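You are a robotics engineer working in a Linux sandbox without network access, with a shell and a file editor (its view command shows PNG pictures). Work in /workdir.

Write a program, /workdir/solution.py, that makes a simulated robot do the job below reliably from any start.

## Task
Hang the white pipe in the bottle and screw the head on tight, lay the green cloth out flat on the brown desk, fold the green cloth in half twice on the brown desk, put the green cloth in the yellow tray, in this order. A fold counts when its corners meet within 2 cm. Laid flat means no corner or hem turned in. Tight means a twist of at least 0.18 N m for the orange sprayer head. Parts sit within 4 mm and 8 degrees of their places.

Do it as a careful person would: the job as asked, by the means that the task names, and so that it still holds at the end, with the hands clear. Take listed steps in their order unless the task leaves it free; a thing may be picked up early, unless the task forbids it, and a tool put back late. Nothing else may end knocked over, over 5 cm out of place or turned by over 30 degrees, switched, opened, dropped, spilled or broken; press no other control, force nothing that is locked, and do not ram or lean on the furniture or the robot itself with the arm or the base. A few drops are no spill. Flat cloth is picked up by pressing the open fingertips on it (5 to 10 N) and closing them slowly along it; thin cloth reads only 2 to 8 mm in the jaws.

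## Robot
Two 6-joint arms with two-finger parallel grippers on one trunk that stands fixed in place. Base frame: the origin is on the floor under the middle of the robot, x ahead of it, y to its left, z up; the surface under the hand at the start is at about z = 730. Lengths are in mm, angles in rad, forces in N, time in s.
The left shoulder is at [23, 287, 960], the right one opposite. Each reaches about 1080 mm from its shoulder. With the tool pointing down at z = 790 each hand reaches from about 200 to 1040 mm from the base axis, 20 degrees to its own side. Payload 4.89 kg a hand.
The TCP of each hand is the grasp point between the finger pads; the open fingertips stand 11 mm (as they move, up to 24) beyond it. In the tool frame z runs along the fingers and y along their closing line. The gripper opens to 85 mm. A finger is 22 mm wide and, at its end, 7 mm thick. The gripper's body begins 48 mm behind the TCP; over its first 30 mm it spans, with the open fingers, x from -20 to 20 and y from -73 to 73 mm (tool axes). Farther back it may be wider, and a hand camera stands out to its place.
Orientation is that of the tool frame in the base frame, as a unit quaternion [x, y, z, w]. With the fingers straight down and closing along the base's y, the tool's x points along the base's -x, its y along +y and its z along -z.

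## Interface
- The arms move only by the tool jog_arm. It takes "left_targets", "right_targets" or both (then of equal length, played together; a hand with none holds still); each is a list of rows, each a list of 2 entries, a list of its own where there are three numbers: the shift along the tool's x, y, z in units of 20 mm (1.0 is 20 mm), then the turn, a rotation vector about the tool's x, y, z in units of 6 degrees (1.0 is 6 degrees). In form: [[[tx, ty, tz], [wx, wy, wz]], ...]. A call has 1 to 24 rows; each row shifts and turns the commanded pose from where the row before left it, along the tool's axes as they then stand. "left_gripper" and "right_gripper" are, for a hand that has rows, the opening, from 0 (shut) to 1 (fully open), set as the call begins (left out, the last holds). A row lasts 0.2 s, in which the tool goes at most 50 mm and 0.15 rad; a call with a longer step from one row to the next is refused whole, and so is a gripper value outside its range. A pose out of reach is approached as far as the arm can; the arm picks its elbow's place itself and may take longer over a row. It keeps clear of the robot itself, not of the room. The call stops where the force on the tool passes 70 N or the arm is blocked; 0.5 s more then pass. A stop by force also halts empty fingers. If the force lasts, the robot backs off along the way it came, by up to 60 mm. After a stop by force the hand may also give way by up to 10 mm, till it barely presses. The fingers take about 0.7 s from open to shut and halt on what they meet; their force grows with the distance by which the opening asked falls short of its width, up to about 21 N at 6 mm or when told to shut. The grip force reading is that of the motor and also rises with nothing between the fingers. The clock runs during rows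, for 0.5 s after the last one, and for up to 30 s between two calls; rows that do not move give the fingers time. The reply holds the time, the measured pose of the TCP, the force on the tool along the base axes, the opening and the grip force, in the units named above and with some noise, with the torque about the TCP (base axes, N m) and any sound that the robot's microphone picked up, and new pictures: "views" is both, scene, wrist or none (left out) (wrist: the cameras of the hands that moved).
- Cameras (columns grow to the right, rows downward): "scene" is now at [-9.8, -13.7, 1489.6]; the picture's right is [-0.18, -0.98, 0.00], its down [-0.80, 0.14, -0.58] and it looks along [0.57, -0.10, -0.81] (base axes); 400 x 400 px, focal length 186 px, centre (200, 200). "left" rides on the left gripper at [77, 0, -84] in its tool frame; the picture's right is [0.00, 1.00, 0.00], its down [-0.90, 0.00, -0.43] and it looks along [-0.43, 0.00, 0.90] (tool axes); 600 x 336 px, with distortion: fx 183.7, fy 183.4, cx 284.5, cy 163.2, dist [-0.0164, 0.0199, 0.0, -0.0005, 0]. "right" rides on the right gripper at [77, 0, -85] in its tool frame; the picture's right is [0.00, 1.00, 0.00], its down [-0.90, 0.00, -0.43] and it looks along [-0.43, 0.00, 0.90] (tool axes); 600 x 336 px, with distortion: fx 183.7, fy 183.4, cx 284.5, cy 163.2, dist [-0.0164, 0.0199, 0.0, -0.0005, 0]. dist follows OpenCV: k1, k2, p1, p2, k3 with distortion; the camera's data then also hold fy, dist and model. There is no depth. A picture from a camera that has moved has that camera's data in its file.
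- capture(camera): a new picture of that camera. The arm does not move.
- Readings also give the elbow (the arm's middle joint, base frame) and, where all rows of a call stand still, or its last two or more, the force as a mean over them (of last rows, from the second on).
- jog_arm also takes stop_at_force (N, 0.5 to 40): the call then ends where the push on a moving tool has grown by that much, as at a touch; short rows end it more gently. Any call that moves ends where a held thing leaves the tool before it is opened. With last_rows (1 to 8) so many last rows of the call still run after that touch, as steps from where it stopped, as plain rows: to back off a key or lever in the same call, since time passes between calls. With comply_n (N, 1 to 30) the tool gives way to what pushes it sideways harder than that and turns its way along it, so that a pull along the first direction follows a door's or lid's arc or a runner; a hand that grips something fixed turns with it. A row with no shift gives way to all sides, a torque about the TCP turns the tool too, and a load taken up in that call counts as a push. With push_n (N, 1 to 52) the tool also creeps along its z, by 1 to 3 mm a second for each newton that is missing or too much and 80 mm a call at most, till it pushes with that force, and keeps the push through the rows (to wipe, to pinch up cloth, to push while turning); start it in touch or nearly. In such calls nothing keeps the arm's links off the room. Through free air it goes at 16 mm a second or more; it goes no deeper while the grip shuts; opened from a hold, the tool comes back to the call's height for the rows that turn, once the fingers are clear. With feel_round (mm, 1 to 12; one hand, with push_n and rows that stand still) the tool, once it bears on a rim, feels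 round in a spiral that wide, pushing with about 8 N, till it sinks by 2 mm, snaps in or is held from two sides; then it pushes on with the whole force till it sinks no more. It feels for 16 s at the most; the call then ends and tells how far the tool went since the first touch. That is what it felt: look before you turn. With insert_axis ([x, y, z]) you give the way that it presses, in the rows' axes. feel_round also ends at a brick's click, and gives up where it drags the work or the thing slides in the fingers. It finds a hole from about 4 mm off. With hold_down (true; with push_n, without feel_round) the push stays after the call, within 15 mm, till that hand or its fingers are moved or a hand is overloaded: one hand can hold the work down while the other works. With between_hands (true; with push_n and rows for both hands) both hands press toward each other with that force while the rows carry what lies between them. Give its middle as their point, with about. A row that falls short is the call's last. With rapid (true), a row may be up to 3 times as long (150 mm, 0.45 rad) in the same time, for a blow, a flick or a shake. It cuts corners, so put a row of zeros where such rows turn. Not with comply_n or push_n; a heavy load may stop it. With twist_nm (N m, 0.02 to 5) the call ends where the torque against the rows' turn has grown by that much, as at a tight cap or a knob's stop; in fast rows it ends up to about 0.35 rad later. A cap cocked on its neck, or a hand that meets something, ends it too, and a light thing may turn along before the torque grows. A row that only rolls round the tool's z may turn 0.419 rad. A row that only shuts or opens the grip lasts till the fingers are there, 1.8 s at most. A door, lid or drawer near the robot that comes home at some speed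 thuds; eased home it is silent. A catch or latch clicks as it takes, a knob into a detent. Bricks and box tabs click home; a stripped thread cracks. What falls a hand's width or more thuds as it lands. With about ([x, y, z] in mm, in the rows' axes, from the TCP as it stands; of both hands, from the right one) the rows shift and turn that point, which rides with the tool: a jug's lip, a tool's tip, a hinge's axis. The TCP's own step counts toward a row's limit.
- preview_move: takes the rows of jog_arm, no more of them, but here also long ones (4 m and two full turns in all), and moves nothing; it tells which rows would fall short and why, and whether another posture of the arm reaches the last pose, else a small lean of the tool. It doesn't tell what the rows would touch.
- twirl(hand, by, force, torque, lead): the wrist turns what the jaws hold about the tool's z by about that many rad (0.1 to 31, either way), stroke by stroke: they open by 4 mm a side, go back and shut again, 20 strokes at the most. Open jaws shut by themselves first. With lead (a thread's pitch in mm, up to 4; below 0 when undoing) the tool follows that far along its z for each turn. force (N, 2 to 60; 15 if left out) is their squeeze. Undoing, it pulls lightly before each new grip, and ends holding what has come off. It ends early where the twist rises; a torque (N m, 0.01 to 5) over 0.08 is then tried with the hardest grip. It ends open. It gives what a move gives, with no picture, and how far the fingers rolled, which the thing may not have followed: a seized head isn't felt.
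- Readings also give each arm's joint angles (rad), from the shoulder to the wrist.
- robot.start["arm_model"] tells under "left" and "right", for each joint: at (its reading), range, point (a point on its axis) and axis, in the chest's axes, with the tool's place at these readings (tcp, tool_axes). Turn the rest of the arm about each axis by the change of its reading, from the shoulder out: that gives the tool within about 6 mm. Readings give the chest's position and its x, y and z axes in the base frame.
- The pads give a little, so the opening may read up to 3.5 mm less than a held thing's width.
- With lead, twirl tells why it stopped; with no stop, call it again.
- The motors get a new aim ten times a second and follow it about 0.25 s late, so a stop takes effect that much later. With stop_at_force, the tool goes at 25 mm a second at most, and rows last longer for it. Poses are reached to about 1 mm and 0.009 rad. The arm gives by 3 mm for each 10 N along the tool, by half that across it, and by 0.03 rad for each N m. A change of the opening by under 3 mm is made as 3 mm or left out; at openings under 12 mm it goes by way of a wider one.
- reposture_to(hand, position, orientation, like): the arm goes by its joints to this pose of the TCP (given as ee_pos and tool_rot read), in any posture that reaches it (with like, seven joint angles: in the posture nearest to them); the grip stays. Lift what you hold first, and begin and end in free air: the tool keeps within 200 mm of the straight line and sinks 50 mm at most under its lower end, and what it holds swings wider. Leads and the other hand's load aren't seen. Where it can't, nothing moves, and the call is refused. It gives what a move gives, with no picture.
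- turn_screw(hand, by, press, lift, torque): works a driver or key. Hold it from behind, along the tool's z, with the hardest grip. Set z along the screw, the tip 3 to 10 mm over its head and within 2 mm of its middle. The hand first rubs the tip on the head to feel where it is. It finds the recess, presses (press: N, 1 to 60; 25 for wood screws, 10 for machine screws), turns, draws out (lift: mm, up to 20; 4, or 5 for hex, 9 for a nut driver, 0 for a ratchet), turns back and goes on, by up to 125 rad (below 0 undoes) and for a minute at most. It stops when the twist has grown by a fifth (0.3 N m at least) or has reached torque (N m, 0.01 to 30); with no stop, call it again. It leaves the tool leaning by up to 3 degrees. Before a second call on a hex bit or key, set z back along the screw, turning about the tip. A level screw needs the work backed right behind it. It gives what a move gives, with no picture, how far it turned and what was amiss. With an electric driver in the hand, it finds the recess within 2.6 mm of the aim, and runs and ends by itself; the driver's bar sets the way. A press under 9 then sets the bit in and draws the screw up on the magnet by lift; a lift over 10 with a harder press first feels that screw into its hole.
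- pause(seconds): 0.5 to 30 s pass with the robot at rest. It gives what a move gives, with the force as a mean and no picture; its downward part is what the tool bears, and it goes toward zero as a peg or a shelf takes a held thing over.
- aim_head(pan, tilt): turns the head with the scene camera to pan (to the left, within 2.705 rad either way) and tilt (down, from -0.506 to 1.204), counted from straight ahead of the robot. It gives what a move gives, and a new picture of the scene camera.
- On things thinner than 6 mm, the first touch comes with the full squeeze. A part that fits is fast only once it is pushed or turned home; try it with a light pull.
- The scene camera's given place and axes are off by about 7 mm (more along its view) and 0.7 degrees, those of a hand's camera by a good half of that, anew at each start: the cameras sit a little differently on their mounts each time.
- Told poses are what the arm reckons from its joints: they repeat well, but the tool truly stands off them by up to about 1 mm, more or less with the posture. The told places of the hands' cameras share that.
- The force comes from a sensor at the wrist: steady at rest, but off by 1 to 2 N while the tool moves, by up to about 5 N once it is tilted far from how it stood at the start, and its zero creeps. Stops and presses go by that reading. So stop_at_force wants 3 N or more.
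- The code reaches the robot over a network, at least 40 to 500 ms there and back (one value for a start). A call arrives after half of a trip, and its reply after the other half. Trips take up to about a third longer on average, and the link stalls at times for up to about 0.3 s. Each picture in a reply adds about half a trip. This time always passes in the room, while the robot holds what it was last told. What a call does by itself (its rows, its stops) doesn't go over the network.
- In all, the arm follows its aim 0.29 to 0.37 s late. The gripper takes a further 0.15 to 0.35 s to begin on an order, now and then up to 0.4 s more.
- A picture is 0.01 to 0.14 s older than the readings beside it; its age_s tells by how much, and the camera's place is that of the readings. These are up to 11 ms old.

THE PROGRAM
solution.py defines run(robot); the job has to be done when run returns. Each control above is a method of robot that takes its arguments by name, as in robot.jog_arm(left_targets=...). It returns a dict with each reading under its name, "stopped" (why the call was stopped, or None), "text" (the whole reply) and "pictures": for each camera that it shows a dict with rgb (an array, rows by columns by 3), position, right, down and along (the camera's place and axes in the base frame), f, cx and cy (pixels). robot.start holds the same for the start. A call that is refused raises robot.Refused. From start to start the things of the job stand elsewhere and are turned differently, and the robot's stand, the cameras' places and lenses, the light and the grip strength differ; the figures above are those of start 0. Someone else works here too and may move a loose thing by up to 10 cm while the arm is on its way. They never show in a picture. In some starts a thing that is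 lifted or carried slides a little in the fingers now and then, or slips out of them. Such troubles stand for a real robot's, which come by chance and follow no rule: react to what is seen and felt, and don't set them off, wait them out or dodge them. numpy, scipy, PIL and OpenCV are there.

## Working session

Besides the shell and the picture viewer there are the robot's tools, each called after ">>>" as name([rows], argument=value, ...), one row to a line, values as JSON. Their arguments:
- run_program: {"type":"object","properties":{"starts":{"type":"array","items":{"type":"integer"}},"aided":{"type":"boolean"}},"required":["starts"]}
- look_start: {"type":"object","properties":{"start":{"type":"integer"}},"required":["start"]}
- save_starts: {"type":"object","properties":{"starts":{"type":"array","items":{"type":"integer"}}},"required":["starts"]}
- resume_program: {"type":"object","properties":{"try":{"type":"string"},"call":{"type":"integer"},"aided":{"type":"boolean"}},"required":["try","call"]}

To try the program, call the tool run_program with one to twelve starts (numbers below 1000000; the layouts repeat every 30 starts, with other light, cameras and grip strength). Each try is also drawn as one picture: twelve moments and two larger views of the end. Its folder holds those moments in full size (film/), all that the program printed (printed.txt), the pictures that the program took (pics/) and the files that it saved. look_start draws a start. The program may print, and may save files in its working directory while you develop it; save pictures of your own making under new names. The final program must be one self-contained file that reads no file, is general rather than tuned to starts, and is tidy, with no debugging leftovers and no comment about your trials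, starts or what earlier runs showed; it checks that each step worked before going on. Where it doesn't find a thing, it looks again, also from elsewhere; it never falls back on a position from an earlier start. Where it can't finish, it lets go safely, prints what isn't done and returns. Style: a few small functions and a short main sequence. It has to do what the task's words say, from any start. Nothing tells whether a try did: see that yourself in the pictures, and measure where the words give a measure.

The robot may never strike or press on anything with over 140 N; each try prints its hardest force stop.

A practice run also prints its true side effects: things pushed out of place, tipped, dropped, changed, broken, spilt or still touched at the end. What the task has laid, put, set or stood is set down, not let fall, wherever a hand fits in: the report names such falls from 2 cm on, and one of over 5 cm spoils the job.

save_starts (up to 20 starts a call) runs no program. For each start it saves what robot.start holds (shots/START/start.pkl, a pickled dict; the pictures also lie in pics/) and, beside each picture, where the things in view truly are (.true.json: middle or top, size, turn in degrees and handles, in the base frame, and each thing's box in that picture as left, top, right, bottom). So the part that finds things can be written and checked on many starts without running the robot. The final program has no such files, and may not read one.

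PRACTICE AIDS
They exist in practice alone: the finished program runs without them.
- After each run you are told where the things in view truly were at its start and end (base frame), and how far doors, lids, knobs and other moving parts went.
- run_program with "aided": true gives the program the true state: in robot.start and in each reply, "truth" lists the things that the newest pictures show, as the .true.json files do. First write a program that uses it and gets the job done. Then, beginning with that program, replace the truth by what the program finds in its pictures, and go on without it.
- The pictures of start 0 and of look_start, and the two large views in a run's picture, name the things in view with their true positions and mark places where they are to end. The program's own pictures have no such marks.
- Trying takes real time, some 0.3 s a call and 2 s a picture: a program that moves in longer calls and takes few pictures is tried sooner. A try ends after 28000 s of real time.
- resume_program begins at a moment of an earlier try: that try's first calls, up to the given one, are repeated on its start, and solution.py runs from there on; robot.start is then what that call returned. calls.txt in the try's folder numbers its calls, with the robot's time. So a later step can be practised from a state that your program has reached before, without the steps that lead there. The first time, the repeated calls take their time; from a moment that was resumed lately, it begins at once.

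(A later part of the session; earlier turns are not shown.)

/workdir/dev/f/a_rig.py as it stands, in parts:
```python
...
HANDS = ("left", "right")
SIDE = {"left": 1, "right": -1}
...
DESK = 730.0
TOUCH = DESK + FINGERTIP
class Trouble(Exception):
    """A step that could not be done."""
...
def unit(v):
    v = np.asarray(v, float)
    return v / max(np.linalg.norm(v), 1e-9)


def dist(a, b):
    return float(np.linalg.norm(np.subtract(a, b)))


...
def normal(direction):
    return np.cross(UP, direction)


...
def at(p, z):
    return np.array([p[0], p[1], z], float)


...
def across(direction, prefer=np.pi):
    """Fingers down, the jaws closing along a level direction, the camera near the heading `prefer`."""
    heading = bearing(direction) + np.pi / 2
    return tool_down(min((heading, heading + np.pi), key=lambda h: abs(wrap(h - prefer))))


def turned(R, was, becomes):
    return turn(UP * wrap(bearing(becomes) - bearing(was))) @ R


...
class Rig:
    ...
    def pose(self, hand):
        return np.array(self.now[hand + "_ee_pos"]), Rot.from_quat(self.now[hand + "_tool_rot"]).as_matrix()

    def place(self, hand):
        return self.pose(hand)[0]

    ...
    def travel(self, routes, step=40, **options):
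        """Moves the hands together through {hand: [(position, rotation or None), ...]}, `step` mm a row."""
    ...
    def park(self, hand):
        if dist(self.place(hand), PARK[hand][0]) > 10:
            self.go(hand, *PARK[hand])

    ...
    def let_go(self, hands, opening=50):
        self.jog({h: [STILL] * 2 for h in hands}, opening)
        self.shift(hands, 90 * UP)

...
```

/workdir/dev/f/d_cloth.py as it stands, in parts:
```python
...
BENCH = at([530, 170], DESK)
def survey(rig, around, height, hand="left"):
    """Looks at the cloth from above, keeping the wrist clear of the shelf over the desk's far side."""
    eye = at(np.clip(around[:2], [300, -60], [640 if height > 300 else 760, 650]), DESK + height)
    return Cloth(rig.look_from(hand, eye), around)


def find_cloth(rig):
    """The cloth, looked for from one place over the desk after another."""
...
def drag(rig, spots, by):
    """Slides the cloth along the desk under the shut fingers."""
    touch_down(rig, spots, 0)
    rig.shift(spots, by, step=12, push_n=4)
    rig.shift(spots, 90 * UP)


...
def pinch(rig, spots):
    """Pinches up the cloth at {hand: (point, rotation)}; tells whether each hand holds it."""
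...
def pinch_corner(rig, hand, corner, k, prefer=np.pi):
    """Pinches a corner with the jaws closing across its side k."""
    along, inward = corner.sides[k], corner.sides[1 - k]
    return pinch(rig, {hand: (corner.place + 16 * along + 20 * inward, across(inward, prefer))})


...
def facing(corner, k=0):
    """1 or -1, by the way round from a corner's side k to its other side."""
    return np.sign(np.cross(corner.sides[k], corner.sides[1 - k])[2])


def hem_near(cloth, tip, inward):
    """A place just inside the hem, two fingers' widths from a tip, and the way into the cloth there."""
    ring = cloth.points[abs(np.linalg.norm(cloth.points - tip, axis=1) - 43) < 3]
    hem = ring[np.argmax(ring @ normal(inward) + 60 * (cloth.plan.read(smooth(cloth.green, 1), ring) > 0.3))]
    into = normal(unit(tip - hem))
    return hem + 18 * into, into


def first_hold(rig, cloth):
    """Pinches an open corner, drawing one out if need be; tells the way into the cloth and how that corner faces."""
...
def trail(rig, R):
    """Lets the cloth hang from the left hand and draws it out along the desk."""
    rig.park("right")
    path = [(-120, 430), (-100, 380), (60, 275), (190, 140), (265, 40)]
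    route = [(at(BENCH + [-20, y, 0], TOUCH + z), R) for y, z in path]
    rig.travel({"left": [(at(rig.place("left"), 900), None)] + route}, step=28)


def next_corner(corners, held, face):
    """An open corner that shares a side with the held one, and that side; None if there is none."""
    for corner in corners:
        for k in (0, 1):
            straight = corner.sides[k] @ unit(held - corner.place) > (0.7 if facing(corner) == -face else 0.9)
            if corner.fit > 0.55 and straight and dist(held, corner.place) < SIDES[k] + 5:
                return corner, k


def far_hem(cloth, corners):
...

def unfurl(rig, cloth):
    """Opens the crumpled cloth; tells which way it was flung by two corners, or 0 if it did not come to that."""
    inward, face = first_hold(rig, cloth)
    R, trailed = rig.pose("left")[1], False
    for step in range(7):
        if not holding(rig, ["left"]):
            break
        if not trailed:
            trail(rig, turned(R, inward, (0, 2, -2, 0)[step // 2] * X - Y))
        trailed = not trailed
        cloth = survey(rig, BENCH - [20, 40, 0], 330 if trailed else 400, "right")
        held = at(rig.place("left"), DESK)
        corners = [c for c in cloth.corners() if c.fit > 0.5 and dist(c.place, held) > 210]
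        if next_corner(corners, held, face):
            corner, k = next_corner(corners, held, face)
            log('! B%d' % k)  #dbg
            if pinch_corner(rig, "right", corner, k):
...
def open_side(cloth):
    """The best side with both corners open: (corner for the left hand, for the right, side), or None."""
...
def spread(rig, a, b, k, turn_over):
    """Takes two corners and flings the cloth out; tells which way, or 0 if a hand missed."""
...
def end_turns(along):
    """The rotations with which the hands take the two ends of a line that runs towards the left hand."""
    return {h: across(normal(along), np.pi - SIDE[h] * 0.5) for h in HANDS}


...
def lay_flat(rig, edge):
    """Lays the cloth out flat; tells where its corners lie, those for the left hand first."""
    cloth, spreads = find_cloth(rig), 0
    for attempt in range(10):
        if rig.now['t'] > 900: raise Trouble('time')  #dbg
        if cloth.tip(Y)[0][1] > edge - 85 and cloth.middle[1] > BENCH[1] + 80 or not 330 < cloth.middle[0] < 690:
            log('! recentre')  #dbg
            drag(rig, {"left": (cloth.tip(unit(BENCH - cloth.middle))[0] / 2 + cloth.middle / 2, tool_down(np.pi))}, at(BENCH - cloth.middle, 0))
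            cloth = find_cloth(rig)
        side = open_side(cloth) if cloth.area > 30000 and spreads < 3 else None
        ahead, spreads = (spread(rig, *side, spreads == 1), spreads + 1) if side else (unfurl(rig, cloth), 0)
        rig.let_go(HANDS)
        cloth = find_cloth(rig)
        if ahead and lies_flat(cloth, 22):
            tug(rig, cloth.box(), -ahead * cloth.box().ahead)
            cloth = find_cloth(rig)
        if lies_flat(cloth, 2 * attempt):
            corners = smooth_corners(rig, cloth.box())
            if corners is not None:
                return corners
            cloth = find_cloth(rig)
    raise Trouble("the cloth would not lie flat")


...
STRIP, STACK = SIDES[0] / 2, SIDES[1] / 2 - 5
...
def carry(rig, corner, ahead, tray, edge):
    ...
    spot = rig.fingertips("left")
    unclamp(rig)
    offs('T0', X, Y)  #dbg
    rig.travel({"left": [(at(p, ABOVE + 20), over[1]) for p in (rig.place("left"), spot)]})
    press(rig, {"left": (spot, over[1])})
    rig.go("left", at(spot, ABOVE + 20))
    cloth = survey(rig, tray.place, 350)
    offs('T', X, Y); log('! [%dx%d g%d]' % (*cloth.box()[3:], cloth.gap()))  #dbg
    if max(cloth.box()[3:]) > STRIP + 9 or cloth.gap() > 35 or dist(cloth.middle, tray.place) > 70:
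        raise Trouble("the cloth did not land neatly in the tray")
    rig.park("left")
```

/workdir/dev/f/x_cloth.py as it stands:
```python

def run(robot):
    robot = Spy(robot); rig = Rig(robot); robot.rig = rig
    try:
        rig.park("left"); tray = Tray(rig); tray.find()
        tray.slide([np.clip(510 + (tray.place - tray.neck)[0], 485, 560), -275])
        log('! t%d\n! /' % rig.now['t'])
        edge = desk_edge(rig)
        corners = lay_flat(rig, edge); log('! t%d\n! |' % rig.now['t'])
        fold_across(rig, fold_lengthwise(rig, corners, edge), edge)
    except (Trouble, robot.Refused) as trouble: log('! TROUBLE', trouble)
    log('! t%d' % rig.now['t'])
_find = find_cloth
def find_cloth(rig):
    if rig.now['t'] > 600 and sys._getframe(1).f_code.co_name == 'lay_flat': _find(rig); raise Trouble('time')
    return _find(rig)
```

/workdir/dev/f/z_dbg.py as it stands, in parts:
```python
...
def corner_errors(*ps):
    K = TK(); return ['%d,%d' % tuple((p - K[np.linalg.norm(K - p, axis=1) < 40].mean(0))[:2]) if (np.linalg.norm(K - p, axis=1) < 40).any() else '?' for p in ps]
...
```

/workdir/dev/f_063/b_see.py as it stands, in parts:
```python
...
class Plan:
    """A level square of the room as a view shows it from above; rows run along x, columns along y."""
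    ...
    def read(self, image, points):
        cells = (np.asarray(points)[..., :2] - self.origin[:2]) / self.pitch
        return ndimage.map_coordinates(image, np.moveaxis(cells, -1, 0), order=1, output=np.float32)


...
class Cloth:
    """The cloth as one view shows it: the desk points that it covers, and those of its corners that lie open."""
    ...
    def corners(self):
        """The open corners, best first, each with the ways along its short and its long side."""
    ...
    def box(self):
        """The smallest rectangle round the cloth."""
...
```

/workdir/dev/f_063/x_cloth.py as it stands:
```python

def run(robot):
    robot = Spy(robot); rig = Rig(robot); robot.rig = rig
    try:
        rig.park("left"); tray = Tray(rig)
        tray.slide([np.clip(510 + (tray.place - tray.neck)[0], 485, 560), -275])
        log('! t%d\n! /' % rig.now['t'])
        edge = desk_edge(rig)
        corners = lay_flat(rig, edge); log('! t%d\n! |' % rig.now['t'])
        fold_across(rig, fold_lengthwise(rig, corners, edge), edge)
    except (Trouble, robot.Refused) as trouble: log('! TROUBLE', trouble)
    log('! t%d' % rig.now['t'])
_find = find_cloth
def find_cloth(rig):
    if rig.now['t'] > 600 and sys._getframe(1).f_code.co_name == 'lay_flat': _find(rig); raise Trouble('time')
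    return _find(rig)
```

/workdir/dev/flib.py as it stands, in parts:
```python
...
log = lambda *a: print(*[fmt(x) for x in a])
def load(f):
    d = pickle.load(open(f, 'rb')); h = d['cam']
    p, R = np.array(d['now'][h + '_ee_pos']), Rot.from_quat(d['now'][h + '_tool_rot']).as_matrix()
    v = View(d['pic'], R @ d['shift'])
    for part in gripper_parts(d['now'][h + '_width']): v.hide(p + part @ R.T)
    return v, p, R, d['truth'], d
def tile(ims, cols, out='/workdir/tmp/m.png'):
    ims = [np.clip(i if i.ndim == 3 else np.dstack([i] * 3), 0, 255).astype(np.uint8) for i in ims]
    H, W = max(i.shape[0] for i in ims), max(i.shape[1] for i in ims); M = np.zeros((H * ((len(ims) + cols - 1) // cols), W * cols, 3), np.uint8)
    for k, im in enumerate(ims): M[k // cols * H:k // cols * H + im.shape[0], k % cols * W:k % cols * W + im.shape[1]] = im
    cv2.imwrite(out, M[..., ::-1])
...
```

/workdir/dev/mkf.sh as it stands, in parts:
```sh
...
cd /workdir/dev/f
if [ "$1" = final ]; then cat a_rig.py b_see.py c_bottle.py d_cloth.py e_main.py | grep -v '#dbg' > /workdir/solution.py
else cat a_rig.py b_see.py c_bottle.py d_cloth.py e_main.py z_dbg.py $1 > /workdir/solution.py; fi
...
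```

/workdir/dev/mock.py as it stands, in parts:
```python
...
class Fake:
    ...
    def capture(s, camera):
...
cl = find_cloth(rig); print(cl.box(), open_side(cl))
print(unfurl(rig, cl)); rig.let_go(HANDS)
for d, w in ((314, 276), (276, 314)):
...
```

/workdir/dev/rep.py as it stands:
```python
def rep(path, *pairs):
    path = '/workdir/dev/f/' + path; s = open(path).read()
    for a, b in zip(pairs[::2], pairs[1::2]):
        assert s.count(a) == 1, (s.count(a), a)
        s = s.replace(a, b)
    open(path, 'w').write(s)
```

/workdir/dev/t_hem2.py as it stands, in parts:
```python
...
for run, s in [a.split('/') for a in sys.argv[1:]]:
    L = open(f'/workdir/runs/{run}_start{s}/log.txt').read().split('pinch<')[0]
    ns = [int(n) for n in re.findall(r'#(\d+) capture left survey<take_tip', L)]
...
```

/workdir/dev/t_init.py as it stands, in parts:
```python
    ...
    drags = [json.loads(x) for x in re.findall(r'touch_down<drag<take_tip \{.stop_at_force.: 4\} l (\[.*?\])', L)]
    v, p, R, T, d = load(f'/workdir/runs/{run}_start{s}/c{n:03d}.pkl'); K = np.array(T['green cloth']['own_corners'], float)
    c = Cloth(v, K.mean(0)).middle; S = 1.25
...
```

```bash
cd /workdir/dev; python3 s.py 064 c | sed 's/ moved max[0-9]* t[0-9]* over[-0-9]* h[-0-9.]* [-0-9,?]*//g; s/ t[0-9]*\/[0-9]*//g; s/ rim [0-9.]* \[[^]]*\]//g; s/\(\[[0-9x]* g[0-9]* a[0-9]*\] o[0-9]*\) \1/\1/g'
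```

```text
302: 124 edge 0 drag unclean p3.3 hem p2.1 S282 hem B1 p3.3 S308 hem p2.1 S299 [154x376 g86 a45] o48 drag unclean p2.4 hk0/8 hk1/7 hem p2.4 S270 B1 p2.4 S238 [256x304 g30 a77] o82 p2.4 p2.4 S280 [274x308 g14 a92] o96 [276x310 g11 a95] o100 fits 77 80 71 82 sides 281 283 305 313 true 275 270 312 316 418 412 z 1 1 1 1 fits 84 81 75 81 sides 280 282 309 314 true 275 272 315 317 420 415 z 1 1 1 1 t716 |#297 p2.4,2.4 S282 F0 3/4 F1 3/5 [140x314 g12] over16 19/-5 18/-6 err 1,-2 1,0 s 19/-5 18/-6 > 22/1 20/0 w2.4 bite15 arc max33 6/-3/2 1/-4/2 4/4/18 -12/4/29 t33 F2 max16 3/-1/2 -1/-4/2 3/5/15 -5/0/14 t17 P max13 3/-1/2 -1/-3/2 4/3/9 -5/0/12 t15 [141x136 g12] 85:6/-1 81:136/-2 K5/3 run11 s 32/-9 32/-8 31/1 29/5 > 32/14 33/14 28/19 26/22 w3.9 slant0 air max12 t453 down max12 t59 T0 max14 1/0/18 -3/-3/17 3/5/7 -1/-2/5 t28 T max9 2/0/12 -1/-2/11 1/4/7 -1/-3/5 t28 [136x139 g19] END max9 t27 t942
303: 123 edge 0 drag clean p2.8 hem p2.4 S346 hem p2.8 S349 hem p3.8 S272 B0 p3.5 REACH#201 S211 [302x241 g14 a78] o82 p2.4 p2.4 S280 [272x312 g15 a93] o98 [276x313 g12 a94] o98 fits 77 75 73 85 sides 282 283 306 313 true 266 270 309 312 419 401 z 4 15 1 1 fits 81 80 79 85 sides 280 282 309 316 true 268 273 311 314 420 406 z 4 12 1 1 t630 |#250 p2.4,2.4 S282 F0 6/7 F1 6/9 [140x314 g11] over18 20/3 15/-3 err -1,0 0,0 s 20/3 15/-3 > 20/3 16/-1 w2.4 bite15 arc max29 5/-1/1 0/-4/1 5/4/7 -10/2/25 t28 F2 max19 4/0/1 -1/-3/1 4/2/6 -7/0/16 t19 P max19 4/0/1 0/-2/1 3/0/7 -8/0/16 t16 [140x135 g11] 85:8/-6 82:138/-5 K5/1 run15 s 30/-6 30/-5 31/2 25/14 > 30/14 30/14 30/17 23/23 w4.5 slant0 air max18 t448 down max19 t59 T0 max10 0/0/13 -4/0/13 4/2/7 0/-1/5 t48 T max10 0/0/13 -4/0/13 4/2/7 0/-1/5 t48 [123x147 g19] AGAIN the cloth did not land neatly in the tray#329 TROUBLE the cloth did not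 land neatly in the tray#329 END max11 t48 t875
304: 124 edge -1 recentre drag clean p2.4 hem p3.2 S359 B1 p2.9 S282 [272x310 g15 a91] o96 [271x311 g12 a92] o100 fits 77 84 75 82 sides 282 283 306 312 true 272 273 310 314 419 408 z 1 1 1 3 fits 78 83 81 81 sides 279 281 311 315 true 272 276 312 317 421 412 z 1 1 1 3 t432 |#206 p2.4,2.9 S282 F0 3/6 F1 3/6 [139x311 g9] over20 21/-4 18/-4 err 2,1 0,2 s 21/-4 18/-4 > 22/-1 19/-2 w2.4 bite16 arc max18 4/3/12 -6/3/15 4/-1/1 -1/-6/1 t32 F2 max11 4/2/6 -6/1/7 3/1/1 -2/-4/1 t22 P max11 4/1/7 -6/1/7 3/1/1 -2/-3/1 t22 [139x139 g15] 83:-7/-2 78:136/-2 K-3/4 run34 s 31/3 26/5 29/-7 30/-7 > 29/19 25/17 29/13 31/13 w4.0 slant0 air max14 t447 down max15 t55 T0 max12 4/2/5 -1/-2/5 2/-1/14 -4/0/13 t42 T max12 4/3/6 -2/-2/5 2/-1/14 -5/0/13 t42 [131x130 g18] END max12 t42 t645
308: 133 edge -1 recentre drag clean p2.5 hk1/9 hem p2.5 S322 B1 p2.5 S285 [272x312 g22 a91] o98 [272x312 g16 a92] o98 fits 79 74 73 85 sides 278 282 301 306 true 264 269 310 305 416 397 z 1 16 3 1 fits 81 81 80 85 sides 279 282 305 311 true 267 276 310 310 419 405 z 1 14 1 1 t427 |#215 p2.5,2.9 S282 F0 5/5 F1 5/5 [138x314 g10] over18 18/-8 15/-8 err 1,0 -1,1 s 18/-8 15/-8 > 20/-4 17/-5 w2.5 bite18 arc max36 5/2/14 -15/4/28 7/-1/1 3/-5/2 t33 F2 max21 4/0/8 -8/5/18 4/-1/1 0/-4/2 t18 P max21 4/0/8 -8/5/18 4/0/1 0/-4/2 t18 [136x136 g10] 80:131/2 78:-8/2 K-4/9 run29 s 34/2 24/17 32/-9 33/-10 > 31/20 19/26 33/14 34/14 w4.0 slant0 air max22 t455 down max23 t62 T0 max15 -6/1/5 8/3/5 -1/0/12 -1/-3/10 t19 T max14 -5/1/5 8/3/5 -1/-1/11 -1/-3/10 t19 [128x136 g7] END max15 t19 t631
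309: 120 edge 0 drag clean p2.7 hk1/8 hem p2.4 S334 B1 p7.7 S281 [270x308 g12 a90] o95 [276x308 g13 a92] o97 fits 75 86 66 85 sides 284 278 304 313 true 269 268 306 311 410 407 z 1 4 5 4 fits 81 84 73 86 sides 281 278 307 313 true 272 270 309 312 414 409 z 1 5 3 4 t392 |#194 p2.7,2.4 S282 F0 3/5 F1 6/13 [136x312 g19] over18 12/-12 21/-2 err 2,2 -2,0 s 12/-12 21/-2 > 19/-3 21/0 w2.4 bite18 arc max35 2/-5/4 5/-1/1 -12/2/31 5/4/16 t35 F2 max15 -1/-4/3 1/0/1 -3/1/16 2/2/9 t16 P max13 -1/-3/2 1/0/1 -3/2/13 2/1/9 t15 [140x128 g6] 88:0/2 82:130/0 K4/0 run7 s 27/1 24/-5 21/11 24/8 > 26/13 24/11 19/19 22/18 w4.1 slant0 air max11 t444 down max11 t54 T0 max11 -2/0/10 0/-3/15 -2/0/5 3/3/6 t19 T max11 -2/0/10 0/-3/15 -2/0/5 3/3/6 t19 [136x131 g11] END max11 t19 t602
310: 124 edge 0 drag unclean p2.5 hem hem hem hem [144x279 g98 a29] o31 drag unclean p10.4 hem hem hem hem [147x331 g61 a34] o36 drag HIT#239 AGAIN an arm ran into something#239 drag unclean p4.0 hem hem B1 p2.9 S233 [217x298 g73 a51] o56 p2.9 p2.9 S280 [271x305 g12 a92] o97 [275x307 g12 a93] o97 fits 77 77 78 85 sides 285 281 306 306 true 268 268 302 308 415 396 z 1 11 13 1 fits 81 80 80 86 sides 282 281 309 309 true 270 267 305 311 418 399 z 1 9 13 1 t717 |#336 p2.5,2.5 S282 F0 9/16 F1 10/17 [140x314 g11] over20 21/-10 14/-10 err 2,1 0,-2 s 21/-10 14/-10 > 24/-4 17/-5 w2.9 bite18 arc max34 7/0/1 -1/-1/12 6/1/15 -13/1/28 t35 F2 max18 4/0/1 -3/-2/11 5/1/14 -7/0/15 t16 P max16 4/0/1 -1/-2/9 5/0/10 -7/1/12 t17 [138x134 g10] 83:5/-5 81:134/-3 K-2/-2 run16 s 26/-2 27/6 28/6 20/11 > 25/11 24/18 25/20 19/17 w4.0 slant0 air max13 t448 down max14 t55 T0 max11 1/-3/12 -3/-1/7 3/5/6 -2/-1/5 t37 T max10 2/-3/12 -3/-1/7 3/5/6 -2/-1/5 t37 [141x131 g11] END max10 t36 t923
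312: 159 edge 0 drag unclean p11.2 hem hem hem hem [138x220 g39 a28] o28 recentre drag unclean p5.2 hem hem hem hem [163x238 g64 a33] o34 recentre drag unclean p11.6 hem p3.6 S271 hem p3.2 S273 hem p3.6 S276 B0 p3.6 REACH#355 S212 [274x236 g161 a42] o46 drag unclean p2.8 hem hem hem hem [139x226 g64 a24] o26 AGAIN time#414 TROUBLE time#414 END max168 t46 t1007
314: 133 edge -1 drag unclean p2.7 B1 p2.7 S270 [114x340 g51 a32] o35 recentre open clean p2.3 hem B1 p3.1 S252 [148x296 g72 a34] o38 recentre open clean p3.1 hem p4.4 S357 B0 p2.3 S230 [294x266 g34 a79] o84 p2.7 p3.1 S242 [306x273 g17 a90] o96 [312x272 g14 a93] o99 fits 71 70 84 81 sides 275 281 312 298 true 266 271 313 307 405 414 z 1 1 10 5 fits 78 75 79 84 sides 276 279 309 311 true 270 270 311 309 406 415 z 1 1 11 5 t636 |#297 p2.7,2.3 S282 F0 11/13 F1 10/13 [138x312 g20] over16 21/-2 11/1 err 7,1 -3,-5 s 21/-2 11/1 > 22/0 11/1 w2.7 bite14 arc max34 11/-5/7 0/-6/1 5/1/25 -16/10/19 t30 F2 max33 10/-5/7 0/-5/1 6/0/22 -16/10/18 t30 P max35 11/-5/7 0/-6/1 5/0/8 -18/11/12 t30 [138x126 g11] 85:4/3 83:133/2 K9/7 run15 s 38/0 29/-13 29/7 9/11 > 35/20 30/12 30/18 7/16 w4.4 slant0 air max39 t456 down max39 t61 T0 max34 2/-10/7 1/1/18 11/-7/6 -14/16/7 t33 T max34 2/-10/5 1/0/15 10/-6/5 -15/16/7 t33 [135x138 g17] END max35 t33 t852
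315: 129 edge 1 drag clean p2.9 hk0/11 hk1/11 hem p2.4 S320 B1 p2.4 S286 [261x311 g19 a86] o91 [277x309 g15 a92] o99 fits 71 88 77 85 sides 280 281 304 309 true 271 271 309 309 411 411 z 5 1 1 2 fits 80 89 83 86 sides 279 280 312 312 true 273 274 313 311 417 414 z 3 1 3 1 t413 |#203 p2.9,2.9 S282 F0 5/5 F1 2/5 [138x312 g16] over20 18/-9 20/-7 err 0,-7 -6,3 s 18/-9 20/-7 > 21/-2 22/1 w2.9 bite20 arc max21 3/-6/6 2/-1/3 -4/5/22 -2/3/17 t31 F2 max11 2/-5/4 1/0/3 -3/2/9 0/2/7 t16 P max11 2/-5/4 1/0/2 -3/2/9 0/2/6 t16 [138x128 g8] 85:2/7 79:132/3 K5/9 run10 s 28/-17 27/-18 30/8 32/5 > 35/18 32/16 28/20 30/20 w4.3 slant0 air max11 t454 down max11 t61 T0 max9 2/-2/13 0/2/14 0/1/5 -1/0/9 t19 T max9 1/-2/13 0/2/14 0/1/5 -1/-1/8 t19 [141x127 g11] END max9 t19 t620
318: 135 edge 0 drag unclean p3.2 hem hem hem hem [135x295 g55 a29] o28 drag HIT#199 AGAIN an arm ran into something#199 drag unclean p2.5 hem hk0/6 hem p2.9 S274 hem hem p2.9 S255 [263x289 g133 a56] o62 p2.9 p2.9 S242 [287x270 g33 a81] o86 drag clean p2.5 hk0/5 hem p2.9 S355 B0 p3.2 S218 [310x274 g18 a91] o97 [312x273 g13 a93] o99 fits 64 66 78 85 sides 277 278 301 312 true 260 275 309 310 407 411 z 1 1 9 1 fits 81 81 77 85 sides 279 281 316 314 true 273 275 312 314 416 417 z 1 2 9 1 t839 |#357 p2.5,3.2 S282 F0 8/8 F1 9/11 [138x312 g10] over14 18/-8 16/2 err 3,-2 -1,-1 s 18/-8 16/2 > 21/1 16/5 w2.9 bite12 arc max30 3/-3/11 2/-1/1 -6/2/30 1/2/15 t34 F2 max14 2/-1/7 0/0/1 -3/0/15 0/1/10 t15 P max14 2/-1/6 0/0/1 -3/1/15 1/0/9 t15 [136x127 g7] 87:5/0 80:135/0 K9/1 run13 s 35/-1 27/-15 31/12 32/4 > 33/17 29/13 27/24 30/19 w4.3 slant0 air max7 t451 down max8 t59 T0 max12 0/0/8 -2/-4/15 0/0/5 2/3/6 t18 T max11 0/0/8 -1/-5/14 0/0/5 1/3/7 t18 [136x134 g12] END max12 t18 t1067
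322: 128 edge -1 drag clean p2.4 hk1/7 hem p2.7 S340 B1 p2.4 S289 B0 p2.7 S224 [310x276 g14 a92] o98 [312x276 g12 a94] o100 fits 74 82 86 86 sides 279 281 314 315 true 268 275 314 312 413 416 z 1 1 3 4 fits 81 84 85 88 sides 281 280 313 315 true 275 275 313 313 417 418 z 1 1 4 4 t513 |#215 p2.7,2.7 S282 F0 4/8 F1 4/8 [138x314 g10] over14 22/-1 18/1 err 4,-5 -2,-5 s 22/-1 18/1 > 22/3 18/3 w2.4 bite8 arc max19 1/-3/6 -2/0/1 0/2/20 0/0/18 t33 F2 max9 1/0/2 -2/3/1 0/-1/8 1/-1/6 t14 P max9 1/0/2 -2/3/1 0/-1/9 1/-1/8 t14 [137x128 g6] 88:2/-1 82:132/0 K5/-1 run19 s 30/-1 24/-3 30/8 31/6 > 29/15 24/11 28/21 29/19 w4.5 slant0 air max5 t449 down max4 t55 T0 max14 -3/0/14 -3/4/15 4/-2/5 2/-3/6 t24 T max14 -2/0/14 -3/4/15 4/-2/5 2/-3/6 t24 [138x136 g14] END max14 t24 t756
328: 172 edge 1 drag unclean p3.5 hem hem hem hem [168x264 g74 a32] o35 recentre p3.5 p1.9 S242 [143x323 g68 a34] o38 recentre drag HIT#265 AGAIN an arm ran into something#265 drag unclean p3.8 hem hem hem hem [127x183 g59 a18] o21 recentre drag unclean p3.2 hem hem hem hem [144x152 g47 a18] o24 recentre open clean p2.6 B1 p3.2 S223 [146x305 g74 a34] o36 recentre drag clean p3.2 hem hem hem p3.8 S274 B1 p2.6 S262 [258x276 g88 a59] o64 AGAIN time#482 TROUBLE time#482 END max327 t36 t1083
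```

```bash
cd /workdir/dev; for s in 310 318 328; do grep -B6 -A3 'its limit\|blocked' /workdir/runs/064_start$s/log.txt | grep -v '^ *=' | cut -c1-330; echo; done; cat t_trail.py
```

```text
! [147x331 g61 a34] o36
! drag
#237 t499 touch_down<drag<first_hold {'left_gripper': 0.0} l [509.1, 497.6, 777.1] F[0, 0, 1] Tz0.03 w0.0 g24
#238 t501 touch_down<drag<first_hold {'stop_at_force': 4} l [509.2, 497.8, 754.0] F[0, 0, 1] Tz0.03 w0.0 g24 stopped in row 9 (left hand): the force on the tool changed by as much as was asked; the commanded pose now lies on the row's line, as far along as the tool got
#239 t502 drag<first_hold<unfurl {'push_n': 4} l [506.6, 522.7, 754.0] F[-1, 0, 2] Tz0.03 w0.0 g24 stopped in row 5 (left hand): the force on the tool passed its limit at 70 N (the readings are from after the stop); the commanded pose is now the measured one
! AGAIN an arm ran into something
#240 t504 grip<clear_hands<put_away_cloth {'left_gripper': 0.59} l [506.7, 522.7, 753.8] F[0, 0, 1] Tz0.03 w50.0 g0

#196 capture left survey<find_cloth<lay_flat
! [135x295 g55 a29] o28
! drag
#197 t434 touch_down<drag<first_hold {'left_gripper': 0.0} l [511.3, 496.6, 776.1] F[0, 0, 0] Tz0.00 w0.0 g17
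#198 t436 touch_down<drag<first_hold {'stop_at_force': 4} l [510.1, 496.4, 753.7] F[1, 0, 1] Tz0.00 w0.0 g18 stopped in row 8 (left hand): the force on the tool changed by as much as was asked; the commanded pose now lies on the row's line, as far along as the tool got
#199 t438 drag<first_hold<unfurl {'push_n': 4} l [522.3, 530.2, 754.1] F[-1, 0, 2] Tz-0.02 w0.0 g17 stopped in row 5 (left hand): the force on the tool passed its limit at 70 N (the readings are from after the stop); the commanded pose is now the measured one
! AGAIN an arm ran into something
#200 t440 grip<clear_hands<put_away_cloth {'left_gripper': 0.59} l [522.3, 530.1, 754.3] F[0, 0, 0] Tz-0.01 w50.8 g0
#201 t441 withdraw<clear_hands<put_away_cloth  l [522.0, 530.1, 803.6] F[0, 0, 0] Tz-0.01 w50.8 g0

#262 capture left survey<find_cloth<lay_flat
! drag
#263 t529 touch_down<drag<first_hold {'left_gripper': 0.0} l [499.5, 319.5, 776.6] F[0, -1, 0] Tz0.00 w0.0 g22
#264 t532 touch_down<drag<first_hold {'stop_at_force': 4} l [498.4, 318.7, 754.1] F[0, -1, 1] Tz0.00 w0.0 g22 stopped in row 8 (left hand): the force on the tool changed by as much as was asked; the commanded pose now lies on the row's line, as far along as the tool got
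#265 t533 drag<first_hold<unfurl {'push_n': 4} l [506.4, 352.2, 753.9] F[0, -1, 2] Tz-0.02 w0.0 g22 stopped in row 6 (left hand): the force on the tool passed its limit at 70 N (the readings are from after the stop); the commanded pose is now the measured one
! AGAIN an arm ran into something
#266 t535 grip<clear_hands<put_away_cloth {'left_gripper': 0.59} l [506.3, 352.1, 753.8] F[0, 0, 0] Tz0.00 w49.9 g0

exec(open('/workdir/dev/flib.py').read())
import re
ims = []
for r in sum([sorted(glob.glob(f'/workdir/runs/{a}_start*')) for a in sys.argv[1:]], []):
    s = r.split('start')[1]; L = open(r + '/log.txt').read()
    if 'survey<unfurl' not in L: continue
    n0 = [int(n) for n in re.findall(r'#(\d+) capture left survey<find_cloth', L.split('pinch<')[0])][-1]
    n = int(re.findall(r'#(\d+) capture right survey<unfurl', L)[0])
    v, p, R, T, d = load(r + f'/c{n0:03d}.pkl'); K = np.array(T['green cloth']['own_corners'], float); C = Cloth(v, K.mean(0)); tip = C.tip(unit([.7, 1, 0]))[0]
    f0 = max([c.fit for c in C.corners() if dist(c.place, tip) < 25], default=0)
    v, p, R, T, d = load(r + f'/c{n:03d}.pkl'); K = np.array(T['green cloth']['own_corners'], float)
    C = Cloth(v, BENCH - [20, 40, 0]); cs = C.corners()
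    first = ''.join(l[2] for l in L.split('! p')[0].split('\n') if l in ('! clean', '! unclean')) if 0 else ''.join(x[0] for x in re.findall(r'! (clean|unclean)', L.split('trail<')[0]))
    print(s, int(s) % 30, first, 'tip %.2f' % f0, 'tiperr %d' % dist(tip[:2], np.array(load(r + f'/c{n0:03d}.pkl')[3]['green cloth']['own_corners'])[3][:2]), '|', [(int(np.argmin(np.linalg.norm(K - c.place, axis=1))), int(np.linalg.norm(K - c.place, axis=1).min()), round(c.fit, 2)) for c in cs], 'z', (K[:, 2] - DESK).astype(int))
    c = at(K[1], DESK) + [0, 70, 0]
    P = Plan(v, c, 110, DESK + 2, 1.); im = P.rgb[::-1, ::-1]; im = np.ascontiguousarray(np.clip(im * 115 / np.median(im), 0, 255).astype(np.uint8))
    px = lambda q: (int(110 - (q[1] - c[1])), int(110 - (q[0] - c[0])))
    for i, k in enumerate(K): cv2.circle(im, px(k), 2, (255, 0, 0), -1); cv2.putText(im, '%d z%d' % (i, k[2] - DESK), px(k), 0, .35, (255, 255, 0))
    cv2.putText(im, '%s' % s, (2, 10), 0, .4, (255, 255, 255)); ims.append(im)
tile(ims[-24:], 6)
```

```bash
cd /workdir/dev; cat > t_seq.py <<'E'
exec(open('/workdir/dev/flib.py').read())
import re
# t_seq.py cols half scale pattern run/start[/from/to] ...
cols, H, S, pat = int(sys.argv[1]), float(sys.argv[2]), float(sys.argv[3]), sys.argv[4]
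ims = []
for a in sys.argv[5:]:
    run, s, *rng = a.split('/'); L = open(f'/workdir/runs/{run}_start{s}/log.txt').read()
    for n, who in re.findall(r'#(\d+) capture \w+ (\S+)', L):
        n = int(n)
        if not re.search(pat, who) or rng and not int(rng[0]) <= n <= int(rng[1]): continue
        v, p, R, T, d = load(f'/workdir/runs/{run}_start{s}/c{n:03d}.pkl')
        if 'green cloth' not in T: continue
        K = np.array(T['green cloth']['own_corners'], float); c = np.array(T['green cloth']['centre'], float)
        P = Plan(v, c, H, DESK + 2, 1 / S); im = P.rgb[::-1, ::-1]; im = np.ascontiguousarray(np.clip(im * 125 / max(np.median(im), 30), 0, 255).astype(np.uint8))
        px = lambda q: (int(S * (H - (q[1] - c[1]))), int(S * (H - (q[0] - c[0]))))
        for i, k in enumerate(K): cv2.circle(im, px(k), 2, (255, 0, 0), -1); cv2.putText(im, '%d z%d' % (i, k[2] - DESK), px(k), 0, .38, (255, 255, 0))
        m = re.search(r'#%d capture.*?\n(.*?)(?:capture|$)' % n, L, re.S).group(1)
        for w, q in re.findall(r'touch_down<(\w+)\S* \{.stop_at_force.: 4\} \w (\[.*?\])', m): cv2.circle(im, px(json.loads(q)), 6, (0, 0, 255) if w == 'pinch' else (255, 0, 255), 2)
        cv2.putText(im, '%s #%d %s t%d' % (s, n, who.split('<')[1][:6], T['green cloth']['top_z'] - DESK), (2, 12), 0, .42, (255, 255, 255)); ims.append(im)
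tile(ims, cols)
E
python3 t_seq.py 6 170 0.75 'find_cloth|first_hold|unfurl' 064/310/120/200 064/312/150/235
```

```text
(no output)
```

View /workdir/tmp/m.png

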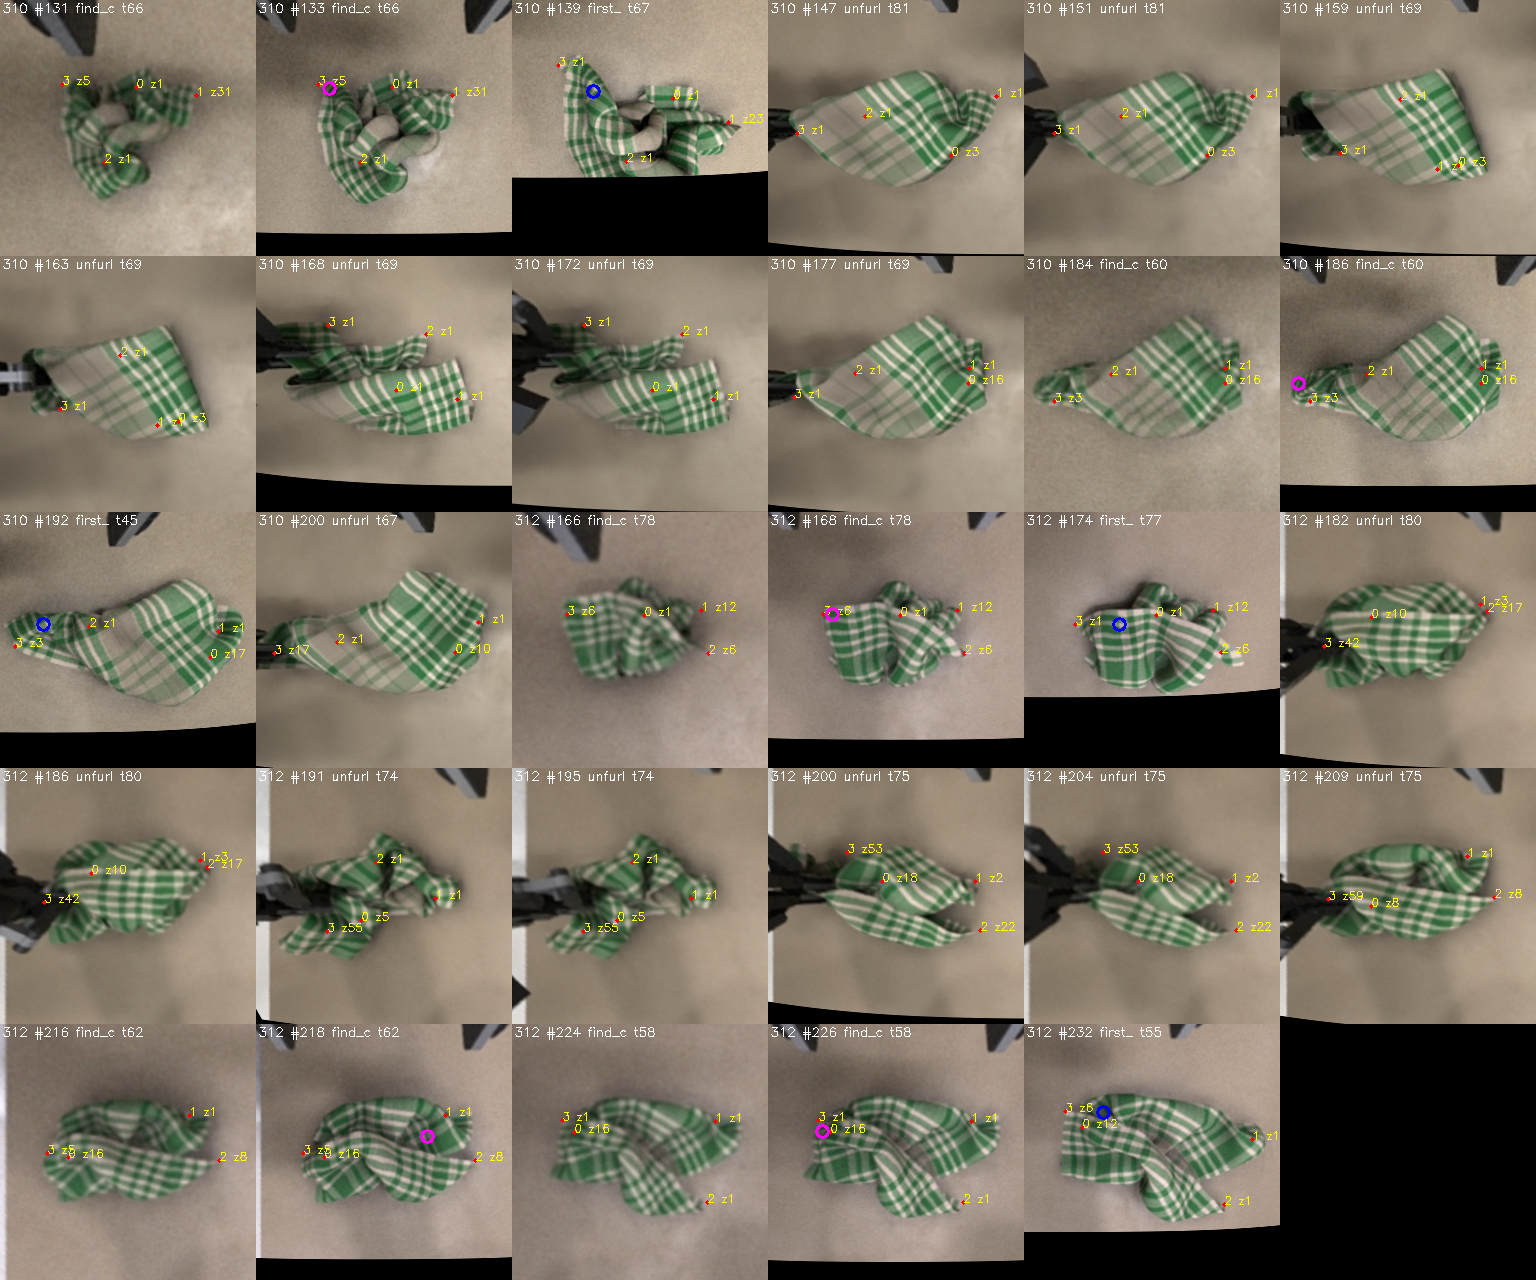

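```bash
cd /workdir/dev; cat > t_later.py <<'E'
exec(open('/workdir/dev/flib.py').read())
import re
from multiprocessing import Pool
def job(a):
    r, n, nxt = a
    v, p, R, T, d = load(f'{r}/c{n:03d}.pkl')
    if 'green cloth' not in T: return ''
    K = np.array(T['green cloth']['own_corners'], float); c = Cloth(v, np.array(T['green cloth']['centre']))
    out = []
    for k in c.corners():
        if k.fit > 0.45:
            j = np.argmin(np.linalg.norm(K[:, :2] - k.place[:2], axis=1))
            out.append('%d(out%d K%d e%d z%d)' % (k.fit * 100, dist(k.place, c.tip(-sum(k.sides))[0]), j, dist(K[j][:2], k.place[:2]), K[j][2] - 730))
    tip = c.tip(-Y)[0]; j = np.argmin(np.linalg.norm(K[:, :2] - tip[:2], axis=1))
    return '%s #%d h%d a%d tip-Y K%d e%d z%d | %s' % (r[-3:], n, v.eye[2] - 730, c.area / 1000, j, dist(K[j][:2], tip[:2]), K[j][2] - 730, ' '.join(out))
jobs = []
for r in sorted(glob.glob('/workdir/runs/06[34]_start*')):
    L = open(r + '/log.txt').read()
    for m in re.finditer(r'#(\d+) capture left survey<find_cloth<lay_flat\n((?:[ !].*\n)*)', L):
        if re.search(r'! (drag|open|clean|unclean|recentre)', m.group(2)) and '[' in m.group(2).split('! ', 1)[-1][:3]: jobs.append((r, int(m.group(1)), ''))
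print('\n'.join(Pool(4).map(job, jobs)))
E
nproc; time python3 t_later.py
```

```text
2
302 #213 h445 a38 tip-Y K1 e14 z1 | 67(out12 K1 e21 z1) 50(out15 K1 e86 z1)
310 #186 h277 a25 tip-Y K1 e27 z1 | 60(out98 K0 e62 z16)
310 #236 h276 a29 tip-Y K1 e15 z1 | 67(out91 K0 e45 z15) 55(out49 K1 e87 z1) 49(out12 K1 e25 z1)
312 #218 h277 a25 tip-Y K1 e33 z1 | 50(out19 K2 e93 z8)
312 #276 h276 a28 tip-Y K1 e41 z12 | 57(out9 K2 e2 z2)
312 #364 h436 a36 tip-Y K1 e11 z10 | 
314 #172 h289 a28 tip-Y K1 e20 z1 | 70(out9 K0 e118 z1) 53(out14 K1 e5 z1) 51(out164 K2 e119 z5)
314 #213 h290 a29 tip-Y K3 e34 z1 | 78(out10 K0 e3 z5) 60(out176 K0 e125 z5) 54(out18 K1 e99 z2)
318 #196 h278 a25 tip-Y K1 e10 z17 | 60(out7 K1 e14 z17) 49(out15 K0 e104 z1)
318 #292 h438 a70 tip-Y K1 e64 z1 | 62(out8 K1 e8 z1) 55(out14 K3 e4 z1)
328 #229 h288 a27 tip-Y K1 e11 z1 | 84(out13 K1 e2 z1) 54(out13 K2 e27 z1) 54(out72 K3 e85 z-1)
328 #256 h448 a29 tip-Y K1 e13 z1 | 63(out15 K1 e4 z1)
328 #321 h289 a16 tip-Y K3 e85 z1 | 57(out56 K3 e67 z1) 48(out24 K0 e11 z1)
328 #379 h288 a16 tip-Y K1 e11 z5 | 69(out16 K0 e98 z17) 68(out13 K2 e20 z12) 45(out9 K3 e117 z1)
328 #413 h288 a29 tip-Y K1 e2 z24 | 56(out11 K1 e11 z24) 56(out76 K3 e3 z5)
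real	0m6.273s
user	0m10.782s
sys	0m0.664s
```

```bash
cd /workdir/dev; cp -r f f_064; cat > /tmp/e.py <<'E'
exec(open('/workdir/dev/rep.py').read())
s = open('/workdir/dev/f/d_cloth.py').read()
a, b = s.index('def hem_near'), s.index('def next_corner')
s = s[:a] + '''def trail(rig, R, path):
    """Lets the cloth hang from the left hand and draws it out along the desk, by a path of (y, height)."""
    rig.park("right")
    route = [(at(BENCH + [-20, y, 0], TOUCH + z), R) for y, z in path]
    rig.travel({"left": [(at(rig.place("left"), 900), None)] + route}, step=28)


def shake_out(rig, tip, inward):
    """Lifts the cloth from behind a curled tip, which a pinch would crease, and drags its lowest corner open."""
    R = across(normal(inward))
    if pinch(rig, {"left": (tip + 45 * inward, R)}):
        trail(rig, turned(R, inward, Y), [(250, 430), (240, 300), (160, 180), (50, 80), (-150, 40)])
    rig.let_go(["left"])


def open_corner(rig, cloth, heaped):
    """An open corner to begin with: one that shows, the tip of a heap drawn out, or one that is shaken out."""
    for _ in range(6):
        for corner in cloth.corners():
            if corner.fit > 0.72 and dist(corner.place, cloth.tip(-sum(corner.sides))[0]) < 20:
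                log('! open%d' % (corner.fit * 100), *corner_errors(corner.place))  #dbg
                return corner
        tip, inward = cloth.tip(unit([0.7 if heaped else 0, 1, 0]))
        if heaped:
            log('! drag')  #dbg
            drag(rig, {"left": (tip + 6 * inward, across(inward))}, -75 * inward)
        cloth = survey(rig, tip - 37 * heaped * inward, 260)
        tip, inward = cloth.tip(-inward)
        for corner in cloth.corners():
            if corner.fit > 0.55 and dist(corner.place, tip) < 30:
                log('! clean%d' % (corner.fit * 100), *corner_errors(corner.place))  #dbg
                return corner
        log('! shake')  #dbg
        shake_out(rig, tip, inward)
        cloth, heaped = find_cloth(rig), False
    raise Trouble("no corner of the cloth would come out")


''' + s[b:]
open('/workdir/dev/f/d_cloth.py', 'w').write(s)
rep('d_cloth.py',
 '''def unfurl(rig, cloth):
    """Opens the crumpled cloth; tells which way it was flung by two corners, or 0 if it did not come to that."""
    inward, face = first_hold(rig, cloth)
    R, trailed = rig.pose("left")[1], False
''', '''def unfurl(rig, first):
    """Opens the cloth from one corner; tells which way it was flung by two, or 0 if it did not come to that."""
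    pinch_corner(rig, "left", first, 1)
    inward, face, R, trailed = unit(sum(first.sides)), facing(first), rig.pose("left")[1], False
''',
 '''            trail(rig, turned(R, inward, (0, 2, -2, 0)[step // 2] * X - Y))''',
 '''            trail(rig, turned(R, inward, (0, 2, -2, 0)[step // 2] * X - Y),
                  [(-120, 430), (-100, 380), (60, 275), (190, 140), (265, 40)])''',
 '''        side = open_side(cloth) if cloth.area > 30000 and spreads < 3 else None
        ahead, spreads = (spread(rig, *side, spreads == 1), spreads + 1) if side else (unfurl(rig, cloth), 0)
''', '''        side = open_side(cloth) if cloth.area > 36000 and spreads < 3 else None
        if side:
            ahead, spreads = spread(rig, *side, turn_over=spreads == 1), spreads + 1
        else:
            ahead, spreads = unfurl(rig, open_corner(rig, cloth, heaped=attempt == 0)), 0
''',
 '''    for k in (0, 1):
        spots = {h: places[2 * n + k] + 21''', '''    for k in (0, 1):
        if k:
            inward = normal(along)
            pinch(rig, {h: (places[2 * n + 1] - 16 * SIDE[h] * along + 20 * inward, end_turns(along)[h]) for n, h in enumerate(HANDS)})
            rig.let_go(HANDS)
        spots = {h: places[2 * n + k] + 21''',
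 'max(cloth.box()[3:]) > STRIP + 9 or', 'max(cloth.box()[3:]) > STRIP + 16 or')
rep('x_cloth.py', "rig.now['t'] > 600 and sys._getframe(1).f_code.co_name == 'lay_flat'", "rig.now['t'] > 520")
E
python3 /tmp/e.py; sed -i 's/print(unfurl(rig, cl)); rig.let_go(HANDS)/print(unfurl(rig, open_corner(rig, cl, True))); rig.let_go(HANDS); shake_out(rig, *cl.tip(unit([.7, 1, 0]))); shake_out(rig, *cl.tip(Y))/' mock.py; ./mkf.sh x_cloth.py; cd /workdir/tmp; python3 ../dev/mock.py 2>&1 | cut -c1-200 | tail -50
```

```text
1512 /workdir/solution.py
! slant0.00
2.6 [766, 763, 722, 401] [2.2 2.2 2.2 2.5]
! slant0.00
2.8 [767, 769, 727, 380] [2.1 2.  2.  2.2]
! slant0.00
3.0 [765, 769, 728, 366] [1.9 1.8 1.8 2. ]
! slant0.00
3.2 [762, 766, 724, 361] [1.7 1.7 1.7 1.7]
! slant0.00
3.4 [756, 758, 716, 365] [1.5 1.5 1.5 1.5]
! slant0.00
3.6 [749, 745, 703, 378] [1.3 1.4 1.4 1.3]
! slant0.00
3.8 [740, 729, 686, 397] [1.2 1.2 1.2 1. ]
! slant0.00
4.0 [729, 710, 665, 423] [1.  1.  1.  0.8]
! slant0.00
4.2 [718, 688, 641, 454] [0.8 0.9 0.9 0.5]
! slant0.00
4.4 [707, 664, 615, 489] [0.6 0.7 0.7 0.2]
! slant0.00
4.6 [695, 638, 588, 526] [ 0.4  0.5  0.5 -0. ]
! slant0.00
4.8 [684, 613, 560, 565] [ 0.2  0.3  0.3 -0.2]
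! slant0.00
5.0 [674, 588, 532, 603] [-0.   0.1  0.1 -0.5]
! slant0.00
5.2 [666, 564, 507, 638] [-0.2 -0.1 -0.1 -0.7]
! slant0.00
5.4 [659, 544, 484, 670] [-0.4 -0.3 -0.3 -0.8]
! slant0.00
5.6 [654, 528, 466, 696] [-0.7 -0.5 -0.5 -1. ]
! slant0.00
5.8 [652, 518, 454, 717] [-0.9 -0.8 -0.8 -1.2]
! slant0.00
6.0 [652, 512, 448, 733] [-1.1 -1.  -1.  -1.3]
! slant0.00
6.2 [654, 513, 449, 742] [-1.3 -1.3 -1.3 -1.4]
! over-292 h3.14
! run15
   unreachable left [412.6 400.4 755. ] [229.8   1.6   2.4] shove
   unreachable left [410.6 408.6 755. ] [227.3   1.6   2.5] shove
shove [528.4 343.2 732. ] [-1.  0.  0.] 2.0915926535897933 15.170386998878312 [414.1 414.8 819. ]
! over26 h1.05
! over26 h1.06
! s 
! > 
! w2.4
! slant0.00
lost sight of the cloth
```

```bash
cd /workdir/tmp; python3 ../dev/mock.py 2>&1 | cut -c1-200 | head -24; tail -5 /workdir/solution.py
```

```text
edge 558.0
Box(middle=array([540.6, 170. , 730. ]), ahead=array([1., 0., 0.]), left=array([-0.,  1.,  0.]), depth=278.0087890625, width=314.2048645019531) (Corner(fit=0.9877090460805356, place=array([394.2, 320.
! open98
! p2.4
! hk0/2
! hk1/0
! hem
! p2.4
! S380
! hk0/2
! hk1/0
! hem
! p2.4
! S380
   unreachable left [ 510.   50. 1185.] [660.4   1.6   3. ] trail
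   unreachable left [ 510.   60. 1160.] [638.3   1.6   3. ] trail
   unreachable left [ 510.   70. 1135.] [616.6   1.6   3. ] trail
! hk0/2
! hk1/0
! hem
! p2.4
! S380
! hk0/2
! hk1/0
    log('! t%d' % rig.now['t'])
_find = find_cloth
def find_cloth(rig):
    if rig.now['t'] > 520: _find(rig); raise Trouble('time')
    return _find(rig)
```

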